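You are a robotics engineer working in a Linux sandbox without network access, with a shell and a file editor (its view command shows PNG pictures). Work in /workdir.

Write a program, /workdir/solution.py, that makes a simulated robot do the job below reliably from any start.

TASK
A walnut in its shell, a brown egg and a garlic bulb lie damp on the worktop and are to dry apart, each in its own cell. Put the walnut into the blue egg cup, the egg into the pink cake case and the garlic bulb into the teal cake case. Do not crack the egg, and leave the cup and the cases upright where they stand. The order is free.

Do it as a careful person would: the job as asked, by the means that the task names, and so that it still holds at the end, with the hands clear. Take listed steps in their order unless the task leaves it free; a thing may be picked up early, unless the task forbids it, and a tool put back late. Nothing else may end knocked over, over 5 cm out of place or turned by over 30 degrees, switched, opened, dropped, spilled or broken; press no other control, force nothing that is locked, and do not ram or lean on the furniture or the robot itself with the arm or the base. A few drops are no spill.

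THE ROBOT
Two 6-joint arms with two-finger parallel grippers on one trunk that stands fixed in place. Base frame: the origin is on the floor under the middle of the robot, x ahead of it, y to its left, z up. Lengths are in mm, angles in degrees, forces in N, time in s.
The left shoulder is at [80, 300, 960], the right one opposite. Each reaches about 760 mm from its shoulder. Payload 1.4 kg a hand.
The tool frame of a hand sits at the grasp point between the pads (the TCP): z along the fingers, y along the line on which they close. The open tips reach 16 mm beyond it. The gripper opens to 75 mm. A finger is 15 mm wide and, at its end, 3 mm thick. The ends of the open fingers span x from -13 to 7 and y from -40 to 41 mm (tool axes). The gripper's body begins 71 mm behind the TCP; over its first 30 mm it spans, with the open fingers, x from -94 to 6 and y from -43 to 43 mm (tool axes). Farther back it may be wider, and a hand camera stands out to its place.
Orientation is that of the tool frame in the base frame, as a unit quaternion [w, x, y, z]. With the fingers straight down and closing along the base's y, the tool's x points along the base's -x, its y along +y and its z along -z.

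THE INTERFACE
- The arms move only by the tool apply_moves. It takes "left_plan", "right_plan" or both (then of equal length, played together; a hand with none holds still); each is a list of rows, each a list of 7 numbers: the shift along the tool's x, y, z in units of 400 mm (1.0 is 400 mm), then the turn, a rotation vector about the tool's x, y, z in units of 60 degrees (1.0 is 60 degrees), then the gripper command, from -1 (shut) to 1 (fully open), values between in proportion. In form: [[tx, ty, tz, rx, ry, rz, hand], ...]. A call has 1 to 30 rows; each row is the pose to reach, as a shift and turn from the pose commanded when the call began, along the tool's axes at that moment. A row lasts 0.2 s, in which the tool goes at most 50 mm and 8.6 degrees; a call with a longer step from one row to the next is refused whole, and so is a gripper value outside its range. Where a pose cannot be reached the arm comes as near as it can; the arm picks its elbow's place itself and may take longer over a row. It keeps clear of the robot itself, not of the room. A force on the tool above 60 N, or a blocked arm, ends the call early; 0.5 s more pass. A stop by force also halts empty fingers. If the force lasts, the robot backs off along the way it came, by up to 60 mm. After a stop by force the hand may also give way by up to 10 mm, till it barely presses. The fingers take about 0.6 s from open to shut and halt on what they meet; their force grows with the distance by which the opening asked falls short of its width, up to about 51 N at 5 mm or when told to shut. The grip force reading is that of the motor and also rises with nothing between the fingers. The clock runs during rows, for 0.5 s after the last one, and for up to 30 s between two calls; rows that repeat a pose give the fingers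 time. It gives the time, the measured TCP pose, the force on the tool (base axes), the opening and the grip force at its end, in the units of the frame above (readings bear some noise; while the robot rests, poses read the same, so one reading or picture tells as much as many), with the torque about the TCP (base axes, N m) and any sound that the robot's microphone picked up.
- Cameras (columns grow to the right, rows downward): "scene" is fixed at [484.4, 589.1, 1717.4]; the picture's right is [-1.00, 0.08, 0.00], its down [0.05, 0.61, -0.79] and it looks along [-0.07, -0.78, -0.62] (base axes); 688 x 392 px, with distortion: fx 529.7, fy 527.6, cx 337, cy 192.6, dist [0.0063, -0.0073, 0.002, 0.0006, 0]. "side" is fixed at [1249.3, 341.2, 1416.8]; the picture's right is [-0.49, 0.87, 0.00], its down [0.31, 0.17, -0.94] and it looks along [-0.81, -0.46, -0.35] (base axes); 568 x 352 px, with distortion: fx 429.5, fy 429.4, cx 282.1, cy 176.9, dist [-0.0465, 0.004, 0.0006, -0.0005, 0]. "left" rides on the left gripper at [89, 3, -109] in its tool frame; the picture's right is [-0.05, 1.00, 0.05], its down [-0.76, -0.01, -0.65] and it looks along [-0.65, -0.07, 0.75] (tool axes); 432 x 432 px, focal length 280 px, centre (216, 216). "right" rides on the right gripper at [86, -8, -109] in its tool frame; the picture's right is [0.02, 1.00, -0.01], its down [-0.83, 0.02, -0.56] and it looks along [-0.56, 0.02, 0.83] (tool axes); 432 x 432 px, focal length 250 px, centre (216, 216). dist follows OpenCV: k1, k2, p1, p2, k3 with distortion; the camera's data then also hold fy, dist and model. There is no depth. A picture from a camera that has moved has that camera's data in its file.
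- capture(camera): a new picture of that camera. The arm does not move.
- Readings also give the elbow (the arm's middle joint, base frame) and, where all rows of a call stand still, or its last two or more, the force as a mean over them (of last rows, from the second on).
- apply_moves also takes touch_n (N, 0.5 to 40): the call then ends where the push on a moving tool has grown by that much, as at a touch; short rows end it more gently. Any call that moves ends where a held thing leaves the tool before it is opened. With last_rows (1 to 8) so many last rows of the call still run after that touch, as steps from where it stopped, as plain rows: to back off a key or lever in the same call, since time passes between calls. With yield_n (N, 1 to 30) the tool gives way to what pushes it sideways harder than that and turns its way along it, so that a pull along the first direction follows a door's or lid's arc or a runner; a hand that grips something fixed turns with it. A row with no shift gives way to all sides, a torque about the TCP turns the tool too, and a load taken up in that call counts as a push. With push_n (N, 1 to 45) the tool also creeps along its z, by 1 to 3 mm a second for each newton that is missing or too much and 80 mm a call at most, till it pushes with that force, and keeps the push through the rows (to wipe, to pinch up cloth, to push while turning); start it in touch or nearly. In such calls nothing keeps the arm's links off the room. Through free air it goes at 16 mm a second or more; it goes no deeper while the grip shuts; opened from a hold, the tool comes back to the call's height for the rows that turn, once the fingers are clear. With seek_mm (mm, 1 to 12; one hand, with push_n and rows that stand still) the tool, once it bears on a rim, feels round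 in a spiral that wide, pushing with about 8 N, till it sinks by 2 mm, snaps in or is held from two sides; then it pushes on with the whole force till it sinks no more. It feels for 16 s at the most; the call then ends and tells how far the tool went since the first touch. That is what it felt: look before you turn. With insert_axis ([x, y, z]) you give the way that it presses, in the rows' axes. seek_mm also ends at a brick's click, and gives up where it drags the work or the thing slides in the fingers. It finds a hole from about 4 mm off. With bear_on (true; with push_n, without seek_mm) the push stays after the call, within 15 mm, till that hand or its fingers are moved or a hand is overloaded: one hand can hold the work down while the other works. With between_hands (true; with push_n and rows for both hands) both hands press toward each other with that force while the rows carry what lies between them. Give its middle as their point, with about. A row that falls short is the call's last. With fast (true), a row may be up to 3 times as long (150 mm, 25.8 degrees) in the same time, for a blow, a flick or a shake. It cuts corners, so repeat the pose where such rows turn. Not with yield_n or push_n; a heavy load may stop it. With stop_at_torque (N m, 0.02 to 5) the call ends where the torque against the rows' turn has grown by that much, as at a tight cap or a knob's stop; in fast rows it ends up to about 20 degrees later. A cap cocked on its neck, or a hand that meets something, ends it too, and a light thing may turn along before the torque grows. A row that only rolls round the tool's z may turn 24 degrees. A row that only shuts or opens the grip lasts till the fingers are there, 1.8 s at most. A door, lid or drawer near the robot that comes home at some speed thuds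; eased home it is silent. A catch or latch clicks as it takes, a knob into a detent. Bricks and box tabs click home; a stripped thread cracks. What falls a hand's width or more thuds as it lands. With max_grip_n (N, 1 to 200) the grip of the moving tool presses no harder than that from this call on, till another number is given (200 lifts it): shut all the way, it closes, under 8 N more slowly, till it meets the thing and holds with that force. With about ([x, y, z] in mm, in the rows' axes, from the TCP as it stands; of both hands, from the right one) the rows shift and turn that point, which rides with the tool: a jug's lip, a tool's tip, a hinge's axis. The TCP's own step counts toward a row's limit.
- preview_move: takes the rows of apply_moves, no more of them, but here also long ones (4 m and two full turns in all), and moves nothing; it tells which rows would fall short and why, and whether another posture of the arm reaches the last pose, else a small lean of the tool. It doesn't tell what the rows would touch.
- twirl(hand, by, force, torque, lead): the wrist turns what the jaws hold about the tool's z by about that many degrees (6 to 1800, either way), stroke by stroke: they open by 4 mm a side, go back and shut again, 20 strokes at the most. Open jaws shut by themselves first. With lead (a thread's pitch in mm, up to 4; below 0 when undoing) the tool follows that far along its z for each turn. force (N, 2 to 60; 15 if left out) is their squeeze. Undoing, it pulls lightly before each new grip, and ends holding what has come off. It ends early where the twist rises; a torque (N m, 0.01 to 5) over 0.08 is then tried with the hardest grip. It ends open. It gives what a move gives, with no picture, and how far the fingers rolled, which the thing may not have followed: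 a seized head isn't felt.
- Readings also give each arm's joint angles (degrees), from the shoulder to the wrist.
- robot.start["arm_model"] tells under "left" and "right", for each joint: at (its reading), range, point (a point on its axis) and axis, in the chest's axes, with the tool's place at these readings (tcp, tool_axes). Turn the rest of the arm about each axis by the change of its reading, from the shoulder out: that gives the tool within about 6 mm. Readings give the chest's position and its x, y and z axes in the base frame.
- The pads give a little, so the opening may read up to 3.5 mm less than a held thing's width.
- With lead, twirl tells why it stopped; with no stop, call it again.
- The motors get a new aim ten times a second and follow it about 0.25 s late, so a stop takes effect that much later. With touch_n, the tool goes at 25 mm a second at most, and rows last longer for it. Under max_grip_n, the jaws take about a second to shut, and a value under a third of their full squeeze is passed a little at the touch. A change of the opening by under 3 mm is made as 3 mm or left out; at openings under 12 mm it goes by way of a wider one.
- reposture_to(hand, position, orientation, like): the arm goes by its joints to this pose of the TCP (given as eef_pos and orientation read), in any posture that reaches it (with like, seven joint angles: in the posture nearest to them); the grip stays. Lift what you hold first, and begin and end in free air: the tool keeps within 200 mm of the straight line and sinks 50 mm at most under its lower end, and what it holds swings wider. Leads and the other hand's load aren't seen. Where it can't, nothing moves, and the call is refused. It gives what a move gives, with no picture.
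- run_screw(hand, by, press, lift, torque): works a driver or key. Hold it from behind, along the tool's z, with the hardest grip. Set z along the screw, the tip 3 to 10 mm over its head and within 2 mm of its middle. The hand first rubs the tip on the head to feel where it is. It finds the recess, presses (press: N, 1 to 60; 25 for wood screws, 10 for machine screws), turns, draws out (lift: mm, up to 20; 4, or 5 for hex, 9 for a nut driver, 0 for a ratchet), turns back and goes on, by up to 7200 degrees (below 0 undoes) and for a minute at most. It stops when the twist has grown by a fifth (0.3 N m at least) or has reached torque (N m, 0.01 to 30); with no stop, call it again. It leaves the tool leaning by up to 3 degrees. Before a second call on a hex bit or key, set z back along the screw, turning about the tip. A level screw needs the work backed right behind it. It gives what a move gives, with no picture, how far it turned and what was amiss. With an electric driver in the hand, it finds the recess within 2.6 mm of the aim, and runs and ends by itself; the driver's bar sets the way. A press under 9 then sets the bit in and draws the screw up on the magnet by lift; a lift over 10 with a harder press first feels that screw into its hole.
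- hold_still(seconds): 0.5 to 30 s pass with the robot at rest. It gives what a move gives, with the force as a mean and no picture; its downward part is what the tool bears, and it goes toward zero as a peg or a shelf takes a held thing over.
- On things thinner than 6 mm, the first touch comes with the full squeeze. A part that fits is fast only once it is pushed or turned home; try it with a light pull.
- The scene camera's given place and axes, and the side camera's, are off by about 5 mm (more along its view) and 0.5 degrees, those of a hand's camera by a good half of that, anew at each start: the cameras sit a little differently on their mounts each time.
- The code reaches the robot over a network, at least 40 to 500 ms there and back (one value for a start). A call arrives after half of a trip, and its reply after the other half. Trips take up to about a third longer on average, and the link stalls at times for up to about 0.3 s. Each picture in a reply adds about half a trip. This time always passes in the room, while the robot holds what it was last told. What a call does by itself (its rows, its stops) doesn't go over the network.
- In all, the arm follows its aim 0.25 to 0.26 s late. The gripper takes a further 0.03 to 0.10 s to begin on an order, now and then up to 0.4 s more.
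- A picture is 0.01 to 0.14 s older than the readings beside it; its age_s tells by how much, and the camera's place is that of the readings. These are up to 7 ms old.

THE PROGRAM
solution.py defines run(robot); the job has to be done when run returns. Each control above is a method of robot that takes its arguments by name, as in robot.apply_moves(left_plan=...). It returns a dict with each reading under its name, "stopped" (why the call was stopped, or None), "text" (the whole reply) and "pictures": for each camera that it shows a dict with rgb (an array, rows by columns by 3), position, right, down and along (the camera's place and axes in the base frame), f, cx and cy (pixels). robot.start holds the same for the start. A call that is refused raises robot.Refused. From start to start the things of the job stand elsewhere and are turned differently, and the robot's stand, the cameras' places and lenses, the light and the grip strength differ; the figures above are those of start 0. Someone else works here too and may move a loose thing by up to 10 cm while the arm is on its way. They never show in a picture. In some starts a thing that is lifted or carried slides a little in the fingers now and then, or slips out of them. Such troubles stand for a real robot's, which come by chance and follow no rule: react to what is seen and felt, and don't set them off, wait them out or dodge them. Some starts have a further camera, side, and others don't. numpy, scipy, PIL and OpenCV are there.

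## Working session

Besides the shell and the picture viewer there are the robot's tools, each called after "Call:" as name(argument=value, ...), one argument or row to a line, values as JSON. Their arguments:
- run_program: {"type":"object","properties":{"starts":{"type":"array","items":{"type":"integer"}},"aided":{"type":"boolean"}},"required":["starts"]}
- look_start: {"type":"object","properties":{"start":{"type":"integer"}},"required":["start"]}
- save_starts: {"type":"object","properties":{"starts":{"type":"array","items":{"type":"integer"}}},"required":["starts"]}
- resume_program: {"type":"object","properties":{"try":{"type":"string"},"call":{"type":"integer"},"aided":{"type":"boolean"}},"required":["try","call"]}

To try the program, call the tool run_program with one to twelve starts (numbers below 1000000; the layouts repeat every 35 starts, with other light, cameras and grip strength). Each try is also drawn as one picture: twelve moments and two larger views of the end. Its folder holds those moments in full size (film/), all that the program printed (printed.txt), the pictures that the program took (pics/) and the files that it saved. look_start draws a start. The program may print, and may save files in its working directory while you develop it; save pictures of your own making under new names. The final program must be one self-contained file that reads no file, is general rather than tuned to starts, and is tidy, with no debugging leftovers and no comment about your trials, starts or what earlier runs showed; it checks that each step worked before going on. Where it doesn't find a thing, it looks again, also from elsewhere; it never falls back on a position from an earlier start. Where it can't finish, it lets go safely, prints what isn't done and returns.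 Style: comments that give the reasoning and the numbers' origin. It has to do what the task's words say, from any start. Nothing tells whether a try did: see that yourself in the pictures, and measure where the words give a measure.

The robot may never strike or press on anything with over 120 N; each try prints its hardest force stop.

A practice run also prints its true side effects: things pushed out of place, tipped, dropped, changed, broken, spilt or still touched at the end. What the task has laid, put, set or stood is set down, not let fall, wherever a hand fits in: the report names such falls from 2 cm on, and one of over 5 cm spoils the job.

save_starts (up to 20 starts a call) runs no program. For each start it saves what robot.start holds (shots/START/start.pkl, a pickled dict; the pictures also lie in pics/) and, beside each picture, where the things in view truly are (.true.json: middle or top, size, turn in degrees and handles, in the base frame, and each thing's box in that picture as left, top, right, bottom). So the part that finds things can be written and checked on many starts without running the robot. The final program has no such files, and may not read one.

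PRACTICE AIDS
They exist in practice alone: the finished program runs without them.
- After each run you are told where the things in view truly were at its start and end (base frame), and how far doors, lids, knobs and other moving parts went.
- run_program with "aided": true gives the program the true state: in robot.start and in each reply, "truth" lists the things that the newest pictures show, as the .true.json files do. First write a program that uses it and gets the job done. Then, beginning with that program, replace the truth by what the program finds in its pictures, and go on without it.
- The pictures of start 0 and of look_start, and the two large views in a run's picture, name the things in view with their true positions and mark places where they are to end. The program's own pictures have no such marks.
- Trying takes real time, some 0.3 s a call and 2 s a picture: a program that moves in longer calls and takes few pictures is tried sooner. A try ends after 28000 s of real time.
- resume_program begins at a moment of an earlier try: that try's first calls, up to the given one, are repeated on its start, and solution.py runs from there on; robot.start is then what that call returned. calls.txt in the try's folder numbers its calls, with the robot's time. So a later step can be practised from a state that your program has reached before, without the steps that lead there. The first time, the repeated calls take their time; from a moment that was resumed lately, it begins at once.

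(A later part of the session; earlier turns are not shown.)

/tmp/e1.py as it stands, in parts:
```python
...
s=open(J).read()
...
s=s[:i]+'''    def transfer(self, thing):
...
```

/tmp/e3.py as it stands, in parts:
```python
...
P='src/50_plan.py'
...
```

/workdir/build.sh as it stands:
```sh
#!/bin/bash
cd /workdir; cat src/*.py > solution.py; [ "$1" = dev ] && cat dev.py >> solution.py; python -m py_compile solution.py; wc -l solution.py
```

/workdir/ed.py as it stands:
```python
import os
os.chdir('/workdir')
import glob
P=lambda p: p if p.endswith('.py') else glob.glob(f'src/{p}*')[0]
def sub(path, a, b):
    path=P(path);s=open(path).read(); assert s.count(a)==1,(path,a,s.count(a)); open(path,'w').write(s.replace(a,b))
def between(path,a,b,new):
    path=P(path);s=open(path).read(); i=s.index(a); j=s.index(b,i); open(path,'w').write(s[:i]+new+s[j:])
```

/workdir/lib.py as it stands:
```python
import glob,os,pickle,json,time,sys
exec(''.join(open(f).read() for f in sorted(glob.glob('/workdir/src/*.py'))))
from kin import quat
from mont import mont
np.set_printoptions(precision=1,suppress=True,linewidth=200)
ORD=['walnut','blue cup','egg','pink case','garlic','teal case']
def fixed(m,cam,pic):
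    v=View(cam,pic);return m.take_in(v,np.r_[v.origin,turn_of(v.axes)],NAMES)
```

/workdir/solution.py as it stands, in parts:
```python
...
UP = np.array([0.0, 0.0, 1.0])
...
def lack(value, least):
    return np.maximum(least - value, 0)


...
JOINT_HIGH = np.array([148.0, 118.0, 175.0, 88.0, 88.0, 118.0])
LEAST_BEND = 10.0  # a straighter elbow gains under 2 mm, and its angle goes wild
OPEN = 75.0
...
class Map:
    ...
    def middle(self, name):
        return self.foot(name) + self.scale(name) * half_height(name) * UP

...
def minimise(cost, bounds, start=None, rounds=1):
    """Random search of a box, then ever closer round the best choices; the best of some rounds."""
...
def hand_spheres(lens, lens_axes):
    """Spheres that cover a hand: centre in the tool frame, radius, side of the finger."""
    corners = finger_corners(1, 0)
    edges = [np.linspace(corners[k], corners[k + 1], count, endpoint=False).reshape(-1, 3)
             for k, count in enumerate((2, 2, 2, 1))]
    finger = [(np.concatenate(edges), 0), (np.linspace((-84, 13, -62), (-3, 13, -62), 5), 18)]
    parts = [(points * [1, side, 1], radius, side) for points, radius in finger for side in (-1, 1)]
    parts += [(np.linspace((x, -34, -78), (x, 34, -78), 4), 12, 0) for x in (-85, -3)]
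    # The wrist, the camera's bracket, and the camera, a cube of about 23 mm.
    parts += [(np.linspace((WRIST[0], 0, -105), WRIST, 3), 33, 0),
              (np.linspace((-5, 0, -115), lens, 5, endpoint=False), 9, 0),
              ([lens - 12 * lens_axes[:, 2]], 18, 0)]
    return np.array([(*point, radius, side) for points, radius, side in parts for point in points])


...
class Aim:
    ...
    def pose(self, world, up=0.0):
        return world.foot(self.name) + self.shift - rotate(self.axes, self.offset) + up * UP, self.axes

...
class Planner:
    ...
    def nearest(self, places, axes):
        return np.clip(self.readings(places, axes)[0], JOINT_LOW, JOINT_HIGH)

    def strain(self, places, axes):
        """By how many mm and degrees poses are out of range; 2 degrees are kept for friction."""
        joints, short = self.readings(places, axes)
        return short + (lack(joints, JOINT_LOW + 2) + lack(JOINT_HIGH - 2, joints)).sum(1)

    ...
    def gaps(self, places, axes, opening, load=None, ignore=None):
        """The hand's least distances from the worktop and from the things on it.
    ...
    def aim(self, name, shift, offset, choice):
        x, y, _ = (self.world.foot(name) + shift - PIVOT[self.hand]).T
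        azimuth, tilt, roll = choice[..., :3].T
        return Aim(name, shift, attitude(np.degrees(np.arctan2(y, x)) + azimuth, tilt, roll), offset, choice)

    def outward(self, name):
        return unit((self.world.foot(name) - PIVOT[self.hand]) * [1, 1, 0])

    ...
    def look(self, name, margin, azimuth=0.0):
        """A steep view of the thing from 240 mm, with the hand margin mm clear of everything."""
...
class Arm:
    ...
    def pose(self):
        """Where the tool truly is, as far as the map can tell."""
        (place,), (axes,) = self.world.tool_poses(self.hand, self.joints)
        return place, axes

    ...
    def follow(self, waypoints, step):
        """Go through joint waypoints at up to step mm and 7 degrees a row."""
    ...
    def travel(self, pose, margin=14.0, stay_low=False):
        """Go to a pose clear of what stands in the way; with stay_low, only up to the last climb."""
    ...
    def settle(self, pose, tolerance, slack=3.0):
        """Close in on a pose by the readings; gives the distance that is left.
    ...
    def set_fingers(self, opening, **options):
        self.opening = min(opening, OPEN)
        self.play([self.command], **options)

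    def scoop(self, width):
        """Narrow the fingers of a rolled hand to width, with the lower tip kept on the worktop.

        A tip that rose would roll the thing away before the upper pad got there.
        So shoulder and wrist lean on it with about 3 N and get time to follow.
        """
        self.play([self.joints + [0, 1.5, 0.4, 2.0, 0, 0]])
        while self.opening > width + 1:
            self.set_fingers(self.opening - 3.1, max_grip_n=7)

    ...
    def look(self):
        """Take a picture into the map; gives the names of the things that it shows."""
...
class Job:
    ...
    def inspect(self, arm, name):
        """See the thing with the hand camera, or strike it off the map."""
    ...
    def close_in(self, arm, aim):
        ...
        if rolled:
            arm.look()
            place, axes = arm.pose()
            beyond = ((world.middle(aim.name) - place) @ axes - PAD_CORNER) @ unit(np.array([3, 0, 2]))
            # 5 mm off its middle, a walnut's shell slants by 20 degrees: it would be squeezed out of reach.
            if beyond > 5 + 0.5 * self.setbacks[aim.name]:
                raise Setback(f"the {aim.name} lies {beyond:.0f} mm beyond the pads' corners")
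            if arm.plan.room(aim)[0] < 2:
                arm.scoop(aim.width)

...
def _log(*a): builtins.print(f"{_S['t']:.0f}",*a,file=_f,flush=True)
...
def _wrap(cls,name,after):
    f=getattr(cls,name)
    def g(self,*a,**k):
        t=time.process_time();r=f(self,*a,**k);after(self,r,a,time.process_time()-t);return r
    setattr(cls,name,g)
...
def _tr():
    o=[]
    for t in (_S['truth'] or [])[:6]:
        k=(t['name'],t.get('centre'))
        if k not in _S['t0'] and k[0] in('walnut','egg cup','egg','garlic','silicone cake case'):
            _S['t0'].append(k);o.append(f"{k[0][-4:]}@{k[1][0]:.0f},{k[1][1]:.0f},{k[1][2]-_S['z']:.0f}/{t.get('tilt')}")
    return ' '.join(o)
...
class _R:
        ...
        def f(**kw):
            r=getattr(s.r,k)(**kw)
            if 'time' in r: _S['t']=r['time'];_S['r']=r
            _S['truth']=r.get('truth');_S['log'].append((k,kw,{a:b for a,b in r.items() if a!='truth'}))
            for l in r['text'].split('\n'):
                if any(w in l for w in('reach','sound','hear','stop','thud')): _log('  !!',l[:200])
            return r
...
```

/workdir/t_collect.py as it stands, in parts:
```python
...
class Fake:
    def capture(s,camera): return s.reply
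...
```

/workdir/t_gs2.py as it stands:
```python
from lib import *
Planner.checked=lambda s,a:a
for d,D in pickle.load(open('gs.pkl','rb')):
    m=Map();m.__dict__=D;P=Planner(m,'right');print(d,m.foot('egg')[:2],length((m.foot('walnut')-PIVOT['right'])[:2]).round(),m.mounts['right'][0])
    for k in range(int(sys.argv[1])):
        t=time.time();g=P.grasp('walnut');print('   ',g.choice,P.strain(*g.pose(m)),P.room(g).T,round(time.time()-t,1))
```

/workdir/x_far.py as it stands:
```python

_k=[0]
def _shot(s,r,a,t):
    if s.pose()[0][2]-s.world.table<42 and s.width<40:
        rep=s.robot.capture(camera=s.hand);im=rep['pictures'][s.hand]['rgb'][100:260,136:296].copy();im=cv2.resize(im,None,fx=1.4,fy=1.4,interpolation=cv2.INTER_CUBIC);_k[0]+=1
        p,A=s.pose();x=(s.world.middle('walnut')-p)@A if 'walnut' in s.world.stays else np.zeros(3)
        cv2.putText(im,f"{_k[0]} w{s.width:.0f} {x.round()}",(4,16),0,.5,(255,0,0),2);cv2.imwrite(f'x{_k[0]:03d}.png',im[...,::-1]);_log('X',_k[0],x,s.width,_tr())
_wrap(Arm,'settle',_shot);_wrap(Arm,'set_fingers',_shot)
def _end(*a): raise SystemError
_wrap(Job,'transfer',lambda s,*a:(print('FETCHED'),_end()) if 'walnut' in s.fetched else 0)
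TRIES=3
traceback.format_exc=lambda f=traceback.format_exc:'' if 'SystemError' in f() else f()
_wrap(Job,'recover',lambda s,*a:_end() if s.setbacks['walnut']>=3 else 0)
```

```bash
cd /workdir && cat > fw.sh <<'E'
for d in runs/$1*; do echo $d; grep -E "grasp walnut|X |PRINT|lnut@" $d/out.txt | sed 's/ q \[.*//; s/table [0-9.]* \[[^]]*\]//; s/array//g; s/  */ /g; s/PLAN grasp walnut//; s/(np.float64[^ ]*//' | grep -v "0. 0. 0." | cut -c1-130 | tail -n +2 | head -${2:-14}; done
E
bash fw.sh 029
```

```text
runs/029_start121
57  right r 780 [-14.8 73.6 64.1 9. 0. 17.7 11. ] slope 60 w 28.8 strain [0.] gaps [ 0. 21.6]
66 X 1 [33.2 1.8 34.7] 36.0 
68 X 2 [20.9 -0.3 25.3] 36.0 
71 X 3 [11.8 -4.7 18.6] 35.8 
74 X 4 [10.8 -4.3 18.5] 35.8 
77 X 5 [ 9.2 -2.2 19.2] 33.0 
78 fingers  29.0 0.0 tcp [781.4 -54.1 24.9] lnut@797,-47,15/6
78 X 6 [ 8.9 -2.4 18.9] 29.0 
80 fingers (0,) 0.0 3.7 tcp [782. -55. 23.1] lnut@799,-38,15/36
80 X 7 [ 9. -0.6 17.9] 0.0 
80 PRINT Setback: the fingers shut to 0 mm on the walnut, not to 29.
82 fingers (12.0,) 12.0 0.0 tcp [781.8 -55.6 22.9] lnut@798,-38,15/33
82 X 8 [ 9.5 0. 18.1] 12.0 
84 X 9 [22.2 1.6 64.7] 12.0 
runs/029_start16
53  right r 776 [-14.2 73.6 64.3 8. 0. 19.2 8.3] slope 60 w 28.6 strain [0.] gaps [ 0. 21.6]
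61 X 1 [28.5 1.2 33.2] 36.0 
63 X 2 [17.9 -1. 27. ] 36.0 
65 settle err [-0.7 -0.2 0.3] Fz -0.1 lnut@797,-48,14/0
65 X 3 [ 9.9 -3.6 21. ] 36.0 
68 settle err [0.6 0.4 3.6] Fz 1.6 lnut@798,-47,14/0
68 X 4 [ 9.3 -4. 19.4] 36.0 
71 X 5 [10.1 -1.5 20.8] 33.1 
72 fingers  30.0 0.0 tcp [775. -54.6 24.3] lnut@798,-46,14/0
72 X 6 [ 9.7 -0.8 20.7] 30.0 
74 fingers (0,) 22.3 16.5 tcp [775.1 -54.1 24.6] lnut@800,-43,14/1
74 X 7 [ 9.3 -1.5 20.6] 22.3 
76 settle err [-3. -2.7 -4.1] Fz -3.0 lnut@792,-46,18/3
80 travel err [ 2.2 -2.9 -5.6] lnut@584,-44,20/66
runs/029_start51
60  right r 781 [-15.8 73.2 66.4 9. 0. 18.7 6.1] slope 61 w 28.6 strain [0.] gaps [ 0. 21.4]
67 X 1 [26.8 -0.2 32.8] 36.0 
69 X 2 [20.6 -2.6 26.4] 36.0 
71 X 3 [11.1 -5.2 20. ] 36.0 
73 X 4 [10.2 -4.3 18.3] 35.8 
75 X 5 [ 9.2 -1.9 18.5] 32.6 
76 X 6 [ 8.9 -0.7 18.4] 29.5 
78 fingers (0,) 25.2 14.6 tcp [782.2 -53. 22.3] lnut@797,-47,14/2
78 X 7 [ 9. -0.2 18. ] 25.2 
82 settle err [-1.4 -0.7 -2.6] Fz -0.7 lnut@791,-50,20/5
86 travel err [ 1.9 -2. 1.5] lnut@584,-43,30/71
87 settle err [-1. -0.7 1.2] Fz -1.1 lnut@581,-42,20/71
88 fingers (32.2,) 32.2 0.0 tcp [582.1 -36.7 40. ] lnut@570,-36,11/120
88 X 10 [11. 0.8 23.9] 32.2 
runs/029_start86
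58  right r 780 [-13.4 73.3 64.5 9. 0. 17.7 7.1] slope 60 w 28.5 strain [-0.] gaps [ 0. 22.6]
67 X 1 [26.9 -0.2 31.4] 35.7 
71 X 2 [18.8 -0.5 24.4] 35.7 
75 settle err [-0. 0.1 -0. ] Fz 1.8 lnut@797,-48,14/0
75 X 3 [10.5 -3.7 18.8] 35.7 
78 X 4 [10.4 -3.6 17.4] 35.7 
82 fingers  32.8 0.0 tcp [781.6 -52.9 24.5] lnut@798,-46,14/0
82 X 5 [ 9.3 -2.1 17.8] 32.8 
84 fingers  28.8 0.0 tcp [781.7 -53.1 23.7] lnut@798,-45,14/0
84 X 6 [ 9. -1.2 17.6] 28.8 
87 fingers (0,) 0.0 17.5 tcp [782.5 -52.1 23.6] lnut@803,-37,14/0
87 X 7 [ 8.2 -2.1 16.7] 0.0 
87 PRINT Setback: the fingers shut to 0 mm on the walnut, not to 29.
88 X 8 [ 8.3 -1.3 16.6] 12.0 
```

```bash
cd /workdir && python - <<'E'
import cv2,numpy as np
ims=[cv2.imread(f'runs/029_start{s}/x{i:03d}.png') for i in (4,6,7) for s in (16,51,86,121)]
cv2.imwrite('v/a.png',np.vstack([np.hstack(ims[k:k+4]) for k in(0,4,8)]))
E
```

```text
(no output)
```

View /workdir/v/a.png

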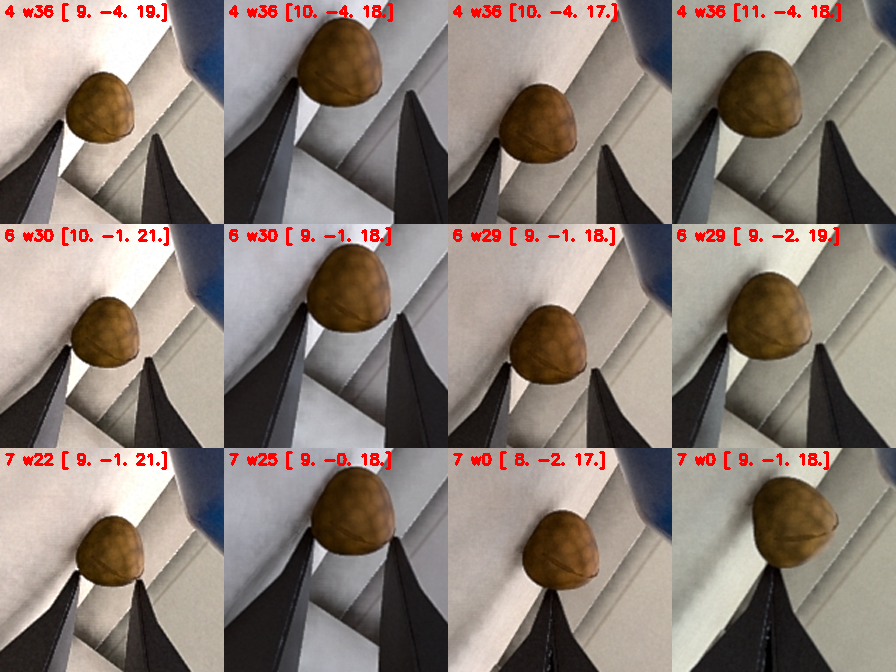

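```bash
cd /workdir && cat > x_drag.py <<'E'

_k=[0]
def _shot(s):
    rep=s.robot.capture(camera=s.hand);im=rep['pictures'][s.hand]['rgb'][100:260,136:296].copy();im=cv2.resize(im,None,fx=1.2,fy=1.2,interpolation=cv2.INTER_CUBIC);_k[0]+=1
    p,A=s.pose();x=(s.world.middle('walnut')-p)@A
    cv2.putText(im,f"{_k[0]} {x.round()}",(4,16),0,.5,(255,0,0),2);cv2.imwrite(f'x{_k[0]:03d}.png',im[...,::-1]);_log('X',_k[0],x,(s.command-s.joints),_tr())
def _drag(j,a):
    m=j.world;P=a.plan;j.inspect(a,'walnut')
    def aim_of(c):
        off=np.stack(np.broadcast_arrays(-1.,-np.sign(c[...,2])*18.5,c[...,3]),-1)
        g=P.aim('walnut',14.1*UP,off,c);g.width=0.;return g
    def cost(c):
        g=aim_of(c);ab,be=P.gaps(*g.pose(m),0.,ignore='walnut')
        return 20*P.strain(*g.pose(m))+10*lack(ab,1)+3*lack(be,10)+c[:,3]+((np.abs(c[:,2])-90)/8)**2
    g=aim_of(minimise(cost,[(-60,60),(60,90),(-115,115),(-20,20)],rounds=4));_log('X plan',g.choice,P.gaps(*g.pose(m),0.,ignore='walnut').T)
    o=P.outward('walnut');p,A=g.pose(m,up=30);a.opening=45
    a.travel((p-50*o,A));a.look();a.set_fingers(0)
    a.settle((g.pose(m,up=12)[0]-15*o,A),3,1);a.look();a.settle(g.pose(m,up=8),2,1);a.look();a.settle(g.pose(m,up=3),1.5,1);_shot(a)
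    lead=np.array([0,1.3,0,1.0,0,0]);p,A=g.pose(m)
    for d in (0,6,12,18,24,30,40,50,60):
        a.follow([P.nearest(p-d*o,A)[0]+lead],4);_shot(a)
    raise SystemError
_wrap(Job,'set_down',lambda s,r,a,t:_drag(s,a[0]))
traceback.format_exc=lambda f=traceback.format_exc:'' if 'SystemError' in f() else f()
E
./build.sh dev; cat x_drag.py >> solution.py
```

```text
1472 solution.py
```

Call:
run_program(
  starts=[86,121],
  aided=true,
)

```text
start 86: the program ran to its end; ended at 87 s after 67 calls; force stops 0; side effects: none; picture: runs/030_start86/film.png
truly, at the start (base frame, mm): walnut middle [796.0, -49.0, 915.0], turned 3.0 degrees; egg cup middle [736.0, 15.0, 924.0], turned 175.0 degrees; egg middle [716.0, -125.0, 921.0], turned -41.0 degrees; silicone cake case middle [538.0, -129.0, 916.0], turned -150.0 degrees; garlic middle [586.0, -316.0, 920.0], turned -136.0 degrees; silicone cake case middle [789.0, -308.0, 916.0], turned 178.0 degrees; dishwasher start button middle [424.0, -383.0, 763.0], slid to -0.0 (shut 0.0, open 2.0); dishwasher program dial middle [411.0, -133.0, 769.0], turned to 0.0 degrees (shut 0.0, open 240.0); checked tea towel middle [450.0, 237.0, 591.0], its own corners [[451.0, 334.0, 345.0], [459.0, 141.0, 337.0], [459.0, 133.0, 521.0], [456.0, 331.0, 519.0]], 4% lying open; right sink cupboard door middle [519.0, 350.0, 492.0], turned to 0.0 degrees (shut 0.0, open 80.0); dishwasher door middle [459.0, -217.0, 459.0], turned to -0.0 degrees (shut 0.0, open 88.0)
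truly, at the end (base frame, mm): walnut middle [805.0, -43.0, 915.0], turned 2.0 degrees; egg cup middle [736.0, 15.0, 924.0], turned 175.0 degrees; egg middle [618.0, -199.0, 920.0], turned -74.0 degrees; silicone cake case middle [538.0, -129.0, 916.0], turned -150.0 degrees; garlic middle [586.0, -316.0, 920.0], turned -136.0 degrees; silicone cake case middle [789.0, -308.0, 916.0], turned 178.0 degrees; dishwasher program dial middle [411.0, -133.0, 769.0], turned to 0.0 degrees (shut 0.0, open 240.0); green tea jar middle [933.0, -383.0, 959.0], turned -145.0 degrees; plug middle [1047.0, 229.0, 918.0], turned -86.0 degrees
truly, parts that move: dishwasher start button slides from 0 (shut) to 2 (open) mm: -0 at the start, -0 to -0 on the way, -0 at the end; dishwasher program dial turns from 0 (shut) to 240 (open) degrees: 0 at the start, 0 to 0 on the way, 0 at the end; right sink cupboard door turns from 0 (shut) to 80 (open) degrees: 0 at the start, 0 to 0 on the way, 0 at the end; dishwasher door turns from 0 (shut) to 88 (open) degrees: -0 at the start, -0 to -0 on the way, -0 at the end

start 121: the program ran to its end; ended at 80 s after 68 calls; force stops 0; side effects: none; picture: runs/030_start121/film.png
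truly, at the start (base frame, mm): walnut middle [796.0, -49.0, 915.0], turned 3.0 degrees; egg cup middle [736.0, 15.0, 924.0], turned 175.0 degrees; egg middle [716.0, -125.0, 921.0], turned -41.0 degrees; silicone cake case middle [538.0, -129.0, 916.0], turned -150.0 degrees; garlic middle [586.0, -316.0, 920.0], turned -136.0 degrees; silicone cake case middle [789.0, -308.0, 916.0], turned 178.0 degrees; dishwasher start button middle [424.0, -383.0, 763.0], slid to -0.0 (shut 0.0, open 2.0); dishwasher program dial middle [411.0, -133.0, 769.0], turned to 0.0 degrees (shut 0.0, open 240.0); checked tea towel middle [450.0, 237.0, 591.0], its own corners [[451.0, 334.0, 345.0], [459.0, 141.0, 337.0], [459.0, 133.0, 521.0], [456.0, 331.0, 519.0]], 4% lying open; right sink cupboard door middle [519.0, 350.0, 492.0], turned to 0.0 degrees (shut 0.0, open 80.0); dishwasher door middle [459.0, -217.0, 459.0], turned to -0.0 degrees (shut 0.0, open 88.0)
truly, at the end (base frame, mm): walnut middle [797.0, -49.0, 915.0], turned -12.0 degrees; egg cup middle [736.0, 15.0, 924.0], turned 175.0 degrees; egg middle [614.0, -200.0, 920.0], turned -78.0 degrees; silicone cake case middle [538.0, -129.0, 916.0], turned -150.0 degrees; garlic middle [586.0, -316.0, 920.0], turned -136.0 degrees; silicone cake case middle [789.0, -308.0, 916.0], turned 178.0 degrees; green tea jar middle [933.0, -383.0, 959.0], turned -145.0 degrees; plug middle [1047.0, 229.0, 918.0], turned -86.0 degrees
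truly, parts that move: dishwasher start button slides from 0 (shut) to 2 (open) mm: -0 at the start, -0 to -0 on the way, -0 at the end; dishwasher program dial turns from 0 (shut) to 240 (open) degrees: 0 at the start, 0 to 0 on the way, 0 at the end; right sink cupboard door turns from 0 (shut) to 80 (open) degrees: 0 at the start, 0 to 0 on the way, 0 at the end; dishwasher door turns from 0 (shut) to 88 (open) degrees: -0 at the start, -0 to -0 on the way, -0 at the end
```

```bash
cd /workdir && grep -hE " X |lnut@" runs/030*/out.txt | sed 's/  */ /g'; python - <<'E'
import cv2,numpy as np
cv2.imwrite('v/a.png',np.vstack([np.hstack([cv2.imread(f'runs/030_start{s}/x{i:03d}.png') for i in (1,2,4,5,6,8)]) for s in(86,121)]))
E
```

```text
45 X plan [-13.9 76.9 87. 10.3] [[ 7.2 10. ]]
67 X 1 [ 0.2 -22.3 10.7] [ 0. -0.5 0.2 -0.2 0.1 0.1] 
69 X 2 [ 0. -17.1 8.6] [ 0.1 1.1 -0.9 2.9 -0. -0.2] 
70 X 3 [ -0.7 -16.1 12.4] [-0. -0.2 1.1 3. -0.1 -0.1] lnut@794,-49,15/6
72 X 4 [ 0.5 -16.4 18.1] [-0.1 -0.1 0.9 3.2 -0.2 -0.1] lnut@791,-50,16/18
73 X 5 [ 1. -14.8 24.5] [-0.1 0.1 0.6 3.1 -0.2 -0.2] lnut@788,-51,16/30
74 X 6 [ 3.3 -11.6 29.3] [-0.1 -0.1 0.8 3. -0.3 -0.2] lnut@797,-57,15/30
76 X 7 [ 3.8 -4.4 34.2] [-0.1 -0.5 1.2 1.8 -0.2 -0.4] lnut@797,-49,14/0
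77 X 8 [ 6.2 -2.1 43.8] [-0.1 -0.4 0.9 2.1 -0.1 -0.6] 
79 X 9 [ 9.3 0.9 53.6] [-0.1 -0.3 0.6 2.2 -0.2 -0.6] 
80 X 10 [11.7 3.4 62.5] [-0.1 -0.3 0.8 1.9 -0.2 -0.6] 
51 X plan [-14.1 77. 87.1 8.7] [[ 6.7 10. ]]
71 X 1 [ 0.4 -22.2 9.8] [-0. 1.4 -1.8 0.8 -0.1 -0.1] 
73 X 2 [ -2.9 -17.9 9. ] [-0.1 1.2 -0.1 1.1 0.2 -0.2] 
75 X 3 [ -0.9 -17.3 11.7] [ 0. 0. 1.4 1.9 0.3 -0.3] lnut@795,-50,15/7
76 X 4 [ 1. -17.1 17. ] [ 0. 0.1 1. 2.6 0.2 -0.3] lnut@792,-51,16/18
78 X 5 [ 2.5 -16.2 21.7] [ 0.1 -0.2 1.6 2.4 0.1 -0.3] lnut@789,-52,16/28
80 X 6 [ 4.1 -15.2 27.8] [ 0.1 0.1 1.1 2.7 0.2 -0.4] lnut@786,-53,17/40
81 X 7 [ 5.8 -5. 32. ] [ 0.1 -0.5 1.4 1.8 0. -0.6] lnut@805,-43,14/0
83 X 8 [ 8.1 -1.4 41.7] [ 0.1 -0.4 1.3 1.2 0.1 -0.8] 
85 X 9 [ 9.9 1.3 51.2] [ 0. -0.4 1.1 1.3 0.1 -0.9] 
87 X 10 [11.8 3.6 60.1] [ 0. -0.5 1.4 1. 0. -0.8] 
```

View /workdir/v/a.png

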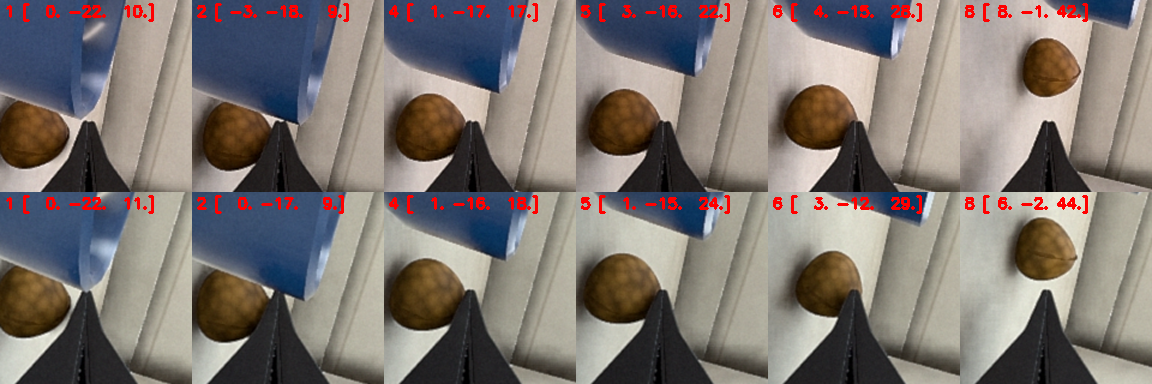

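```bash
cd /workdir && python - <<'E'
from ed import *
sub('50','lens_axes[:, 2]], 18, 0)','lens_axes[:, 2]], 20, 0)')
sub('50','(-3, 13, -62), 5), 18)]','(-3, 13, -62), 5), 17.5)]')
sub('20','LEAST_BEND = 10.0  # a straighter elbow gains under 2 mm','LEAST_BEND = 6.0  # a straighter elbow gains under 1 mm')
sub('60','while self.opening > width + 1:','while self.opening > width:')
sub('70','arm.scoop(aim.width)','arm.scoop(aim.width - 3)')
E
python t_gs2.py 1 | grep -v runs;./build.sh dev; cat x_far.py >> solution.py; echo "_wrap(Job,'recover',lambda s,*a:_end() if s.setbacks['walnut']>=1 else 0)" >> solution.py
```

```text
    [-15.8  73.5  65.5   9.    0.   18.4  10.3] [0.] [[ 0.  20.1]] 0.9
    [-14.9  74.   66.3   9.    0.   20.    4.7] [0.] [[-0.2 12.8]] 0.8
    [ 22.8  74.3 -61.1   9.    0.   18.    9.9] [0.] [[ 0.1 15. ]] 0.8
    [  8.6  65.3 -40.    3.9   0.   12.5  10.6] [0.] [[ 0.1 33.5]] 0.8
    [-16.   72.8  65.1   8.9   0.   18.2   8.9] [0.] [[ 0.  23.4]] 0.8
    [ 19.5  74.1 -61.2   9.    0.   17.6  10.9] [0.] [[ 0.  15.4]] 0.8
    [-13.8  73.3  68.7   9.    0.   20.   11. ] [2.6] [[-0.  15.9]] 0.8
    [-15.   73.8  66.2   8.5   0.   20.    4.2] [2.8] [[-0.   9.4]] 0.8
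    [-15.3  72.8  67.3   9.    0.   19.   10.7] [0.] [[-0.  18.7]] 0.8
    [-13.   72.8  65.2   8.9   0.   18.    7.5] [-0.] [[ 0.  19.7]] 0.8
1472 solution.py
```

Call:
run_program(
  starts=[86,121,156,191],
  aided=true,
)

```text
start 86: the program ran to its end; ended at 110 s after 90 calls; force stops 0; side effects: none; picture: runs/031_start86/film.png
truly, at the start (base frame, mm): walnut middle [796.0, -49.0, 915.0], turned 3.0 degrees; egg cup middle [736.0, 15.0, 924.0], turned 175.0 degrees; egg middle [716.0, -125.0, 921.0], turned -41.0 degrees; silicone cake case middle [538.0, -129.0, 916.0], turned -150.0 degrees; garlic middle [586.0, -316.0, 920.0], turned -136.0 degrees; silicone cake case middle [789.0, -308.0, 916.0], turned 178.0 degrees; dishwasher start button middle [424.0, -383.0, 763.0], slid to -0.0 (shut 0.0, open 2.0); dishwasher program dial middle [411.0, -133.0, 769.0], turned to 0.0 degrees (shut 0.0, open 240.0); checked tea towel middle [450.0, 237.0, 591.0], its own corners [[451.0, 334.0, 345.0], [459.0, 141.0, 337.0], [459.0, 133.0, 521.0], [456.0, 331.0, 519.0]], 4% lying open; right sink cupboard door middle [519.0, 350.0, 492.0], turned to 0.0 degrees (shut 0.0, open 80.0); dishwasher door middle [459.0, -217.0, 459.0], turned to -0.0 degrees (shut 0.0, open 88.0)
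truly, at the end (base frame, mm): walnut middle [585.0, -36.0, 914.0], turned 30.0 degrees; egg cup middle [736.0, 15.0, 924.0], turned 175.0 degrees; egg middle [641.0, -198.0, 920.0], turned -37.0 degrees; silicone cake case middle [538.0, -129.0, 916.0], turned -150.0 degrees; garlic middle [586.0, -316.0, 920.0], turned -136.0 degrees; silicone cake case middle [789.0, -308.0, 916.0], turned 178.0 degrees; dishwasher program dial middle [411.0, -133.0, 769.0], turned to 0.0 degrees (shut 0.0, open 240.0); dishwasher start button middle [424.0, -383.0, 763.0], slid to -0.0 (shut 0.0, open 2.0)
truly, parts that move: dishwasher start button slides from 0 (shut) to 2 (open) mm: -0 at the start, -0 to -0 on the way, -0 at the end; dishwasher program dial turns from 0 (shut) to 240 (open) degrees: 0 at the start, 0 to 0 on the way, 0 at the end; right sink cupboard door turns from 0 (shut) to 80 (open) degrees: 0 at the start, 0 to 0 on the way, 0 at the end; dishwasher door turns from 0 (shut) to 88 (open) degrees: -0 at the start, -0 to -0 on the way, -0 at the end
FETCHED

start 121: the program ran to its end; ended at 98 s after 93 calls; force stops 0; side effects: none; picture: runs/031_start121/film.png
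truly, at the start (base frame, mm): walnut middle [796.0, -49.0, 915.0], turned 3.0 degrees; egg cup middle [736.0, 15.0, 924.0], turned 175.0 degrees; egg middle [716.0, -125.0, 921.0], turned -41.0 degrees; silicone cake case middle [538.0, -129.0, 916.0], turned -150.0 degrees; garlic middle [586.0, -316.0, 920.0], turned -136.0 degrees; silicone cake case middle [789.0, -308.0, 916.0], turned 178.0 degrees; dishwasher start button middle [424.0, -383.0, 763.0], slid to -0.0 (shut 0.0, open 2.0); dishwasher program dial middle [411.0, -133.0, 769.0], turned to 0.0 degrees (shut 0.0, open 240.0); checked tea towel middle [450.0, 237.0, 591.0], its own corners [[451.0, 334.0, 345.0], [459.0, 141.0, 337.0], [459.0, 133.0, 521.0], [456.0, 331.0, 519.0]], 4% lying open; right sink cupboard door middle [519.0, 350.0, 492.0], turned to 0.0 degrees (shut 0.0, open 80.0); dishwasher door middle [459.0, -217.0, 459.0], turned to -0.0 degrees (shut 0.0, open 88.0)
truly, at the end (base frame, mm): walnut middle [575.0, -32.0, 912.0], turned -8.0 degrees; egg cup middle [736.0, 15.0, 924.0], turned 175.0 degrees; egg middle [618.0, -200.0, 920.0], turned -77.0 degrees; silicone cake case middle [538.0, -129.0, 916.0], turned -150.0 degrees; garlic middle [586.0, -316.0, 920.0], turned -136.0 degrees; silicone cake case middle [789.0, -308.0, 916.0], turned 178.0 degrees
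truly, parts that move: dishwasher start button slides from 0 (shut) to 2 (open) mm: -0 at the start, -0 to -0 on the way, -0 at the end; dishwasher program dial turns from 0 (shut) to 240 (open) degrees: 0 at the start, 0 to 0 on the way, 0 at the end; right sink cupboard door turns from 0 (shut) to 80 (open) degrees: 0 at the start, 0 to 0 on the way, 0 at the end; dishwasher door turns from 0 (shut) to 88 (open) degrees: -0 at the start, -0 to -0 on the way, -0 at the end
FETCHED

start 156: the program ran to its end; ended at 78 s after 70 calls; force stops 0; side effects: none; picture: runs/031_start156/film.png
truly, at the start (base frame, mm): walnut middle [796.0, -49.0, 915.0], turned 3.0 degrees; egg cup middle [736.0, 15.0, 924.0], turned 175.0 degrees; egg middle [716.0, -125.0, 921.0], turned -41.0 degrees; silicone cake case middle [538.0, -129.0, 916.0], turned -150.0 degrees; garlic middle [586.0, -316.0, 920.0], turned -136.0 degrees; silicone cake case middle [789.0, -308.0, 916.0], turned 178.0 degrees; dishwasher start button middle [424.0, -383.0, 763.0], slid to -0.0 (shut 0.0, open 2.0); dishwasher program dial middle [411.0, -133.0, 769.0], turned to 0.0 degrees (shut 0.0, open 240.0); checked tea towel middle [450.0, 237.0, 591.0], its own corners [[451.0, 334.0, 345.0], [459.0, 141.0, 337.0], [459.0, 133.0, 521.0], [456.0, 331.0, 519.0]], 4% lying open; right sink cupboard door middle [519.0, 350.0, 492.0], turned to 0.0 degrees (shut 0.0, open 80.0); dishwasher door middle [459.0, -217.0, 459.0], turned to -0.0 degrees (shut 0.0, open 88.0)
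truly, at the end (base frame, mm): walnut middle [799.0, -47.0, 915.0], turned 3.0 degrees; egg cup middle [736.0, 15.0, 924.0], turned 175.0 degrees; egg middle [620.0, -208.0, 920.0], turned -23.0 degrees; silicone cake case middle [538.0, -129.0, 916.0], turned -150.0 degrees; garlic middle [586.0, -316.0, 920.0], turned -136.0 degrees; silicone cake case middle [789.0, -308.0, 916.0], turned 178.0 degrees; dishwasher start button middle [424.0, -383.0, 763.0], slid to -0.0 (shut 0.0, open 2.0); dishwasher program dial middle [411.0, -133.0, 769.0], turned to 0.0 degrees (shut 0.0, open 240.0); dishwasher power button middle [418.0, -33.0, 763.0], slid to -0.0 (shut 0.0, open 2.0)
truly, parts that move: dishwasher start button slides from 0 (shut) to 2 (open) mm: -0 at the start, -0 to -0 on the way, -0 at the end; dishwasher program dial turns from 0 (shut) to 240 (open) degrees: 0 at the start, 0 to 0 on the way, 0 at the end; right sink cupboard door turns from 0 (shut) to 80 (open) degrees: 0 at the start, 0 to 0 on the way, 0 at the end; dishwasher door turns from 0 (shut) to 88 (open) degrees: -0 at the start, -0 to -0 on the way, -0 at the end; dishwasher power button slides from 0 (shut) to 2 (open) mm: -0 at the start, -0 to -0 on the way, -0 at the end
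Setback: the walnut lies 5 mm beyond the pads' corners.

start 191: the program ran to its end; ended at 82 s after 50 calls; force stops 0; side effects: none; picture: runs/031_start191/film.png
truly, at the start (base frame, mm): walnut middle [796.0, -49.0, 915.0], turned 3.0 degrees; egg cup middle [736.0, 15.0, 924.0], turned 175.0 degrees; egg middle [716.0, -125.0, 921.0], turned -41.0 degrees; silicone cake case middle [538.0, -129.0, 916.0], turned -150.0 degrees; garlic middle [586.0, -316.0, 920.0], turned -136.0 degrees; silicone cake case middle [789.0, -308.0, 916.0], turned 178.0 degrees; dishwasher start button middle [424.0, -383.0, 763.0], slid to -0.0 (shut 0.0, open 2.0); dishwasher program dial middle [411.0, -133.0, 769.0], turned to 0.0 degrees (shut 0.0, open 240.0); checked tea towel middle [450.0, 237.0, 591.0], its own corners [[451.0, 334.0, 345.0], [459.0, 141.0, 337.0], [459.0, 133.0, 521.0], [456.0, 331.0, 519.0]], 4% lying open; right sink cupboard door middle [519.0, 350.0, 492.0], turned to 0.0 degrees (shut 0.0, open 80.0); dishwasher door middle [459.0, -217.0, 459.0], turned to -0.0 degrees (shut 0.0, open 88.0)
truly, at the end (base frame, mm): walnut middle [800.0, -130.0, 915.0], turned 1.0 degrees; egg cup middle [736.0, 15.0, 924.0], turned 175.0 degrees; egg middle [603.0, -198.0, 921.0], turned -78.0 degrees; silicone cake case middle [538.0, -129.0, 916.0], turned -150.0 degrees; garlic middle [586.0, -316.0, 920.0], turned -136.0 degrees; silicone cake case middle [789.0, -308.0, 916.0], turned 178.0 degrees; dishwasher start button middle [424.0, -383.0, 763.0], slid to -0.0 (shut 0.0, open 2.0); dishwasher program dial middle [411.0, -133.0, 769.0], turned to 0.0 degrees (shut 0.0, open 240.0); dishwasher power button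 middle [418.0, -33.0, 763.0], slid to -0.0 (shut 0.0, open 2.0)
truly, parts that move: dishwasher start button slides from 0 (shut) to 2 (open) mm: -0 at the start, -0 to -0 on the way, -0 at the end; dishwasher program dial turns from 0 (shut) to 240 (open) degrees: 0 at the start, 0 to 0 on the way, 0 at the end; right sink cupboard door turns from 0 (shut) to 80 (open) degrees: 0 at the start, 0 to 0 on the way, 0 at the end; dishwasher door turns from 0 (shut) to 88 (open) degrees: -0 at the start, -0 to -0 on the way, -0 at the end; dishwasher power button slides from 0 (shut) to 2 (open) mm: -0 at the start, -0 to -0 on the way, -0 at the end
Setback: the walnut moved as the hand came down.
```

```bash
cd /workdir && bash fw.sh 031 | grep -v "X [12] "
```

```text
runs/031_start121
57  right r 780 [-14.7 73.5 65.5 9. 0. 18.3 6. ] slope 61 w 28.5 strain [0.] gaps [ 0. 20.8]
71 settle err [ 0.2 -0.9 0. ] Fz 1.8 lnut@796,-48,14/0
71 X 3 [11.4 -3. 19.4] 36.0 
76 X 4 [10.5 -2.9 18.3] 35.8 
78 fingers  32.6 0.1 tcp [781. -51.3 24.5] lnut@797,-48,14/0
78 X 5 [ 9.1 -2.2 18.1] 32.6 
80 X 6 [ 8.6 -0.7 18.1] 29.8 
81 fingers  26.7 0.5 tcp [780.2 -51.4 22.8] lnut@798,-46,14/5
81 X 7 [ 8.3 -0.3 18.5] 26.7 
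82 fingers  25.0 5.9 tcp [781.2 -51. 23.3] lnut@799,-46,14/3
82 X 8 [ 8.3 -1.3 17.6] 25.0 
83 X 9 [ 7.8 -1.3 17.1] 25.0 
runs/031_start156
52  right r 778 [-14.6 73.3 68. 9. 0. 19.6 6. ] slope 63 w 28.7 strain [-0.] gaps [ 0. 20.1]
63 settle err [-2. -1.2 -0.5] Fz 1.0 lnut@797,-48,14/1
63 X 3 [11. -2.1 22.5] 36.1 
69 settle err [-1.8 -1.4 2.7] Fz 2.6 lnut@799,-47,14/0
69 X 4 [10.9 -1.3 22.1] 36.0 
69 PRINT Setback: the walnut lies 5 mm beyond the pads' corners.
77 PRINT 
runs/031_start191
66  right r 779 [-15.2 73. 70.4 9. 0. 20. 7.4] slope 64 w 28.9 strain [3.5] gaps [-0.1 19.9]
72 settle err [-0.2 -0.6 1.3] Fz 0.9 lnut@800,-130,14/0
72 PRINT Setback: the walnut moved as the hand came down.
80 PRINT 
runs/031_start86
58  right r 779 [-12.7 72.3 64.1 9. 0. 17.1 8.7] slope 59 w 28.6 strain [0.] gaps [ 0. 25.1]
79 X 3 [12.2 -3.2 21.4] 35.9 
81 X 4 [11.7 -3.2 20.3] 35.9 
85 fingers  32.5 0.0 tcp [781.3 -50.6 23.3] lnut@798,-47,14/0
85 X 5 [ 6.9 -1.6 17.5] 32.5 
87 fingers  29.4 0.0 tcp [780.9 -51.1 21.7] lnut@798,-46,14/0
87 X 6 [ 6.5 0.1 17.6] 29.4 
88 fingers  26.5 0.3 tcp [780.7 -51.8 20.7] lnut@799,-46,14/0
88 X 7 [ 6.7 1.5 17.5] 26.5 
90 X 8 [ 6.4 0.4 17.1] 25.8 
92 X 9 [ 6.4 0.4 16.8] 25.4 
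96 settle err [-2.7 -0.7 -2. ] Fz 0.5 lnut@792,-49,20/3
```

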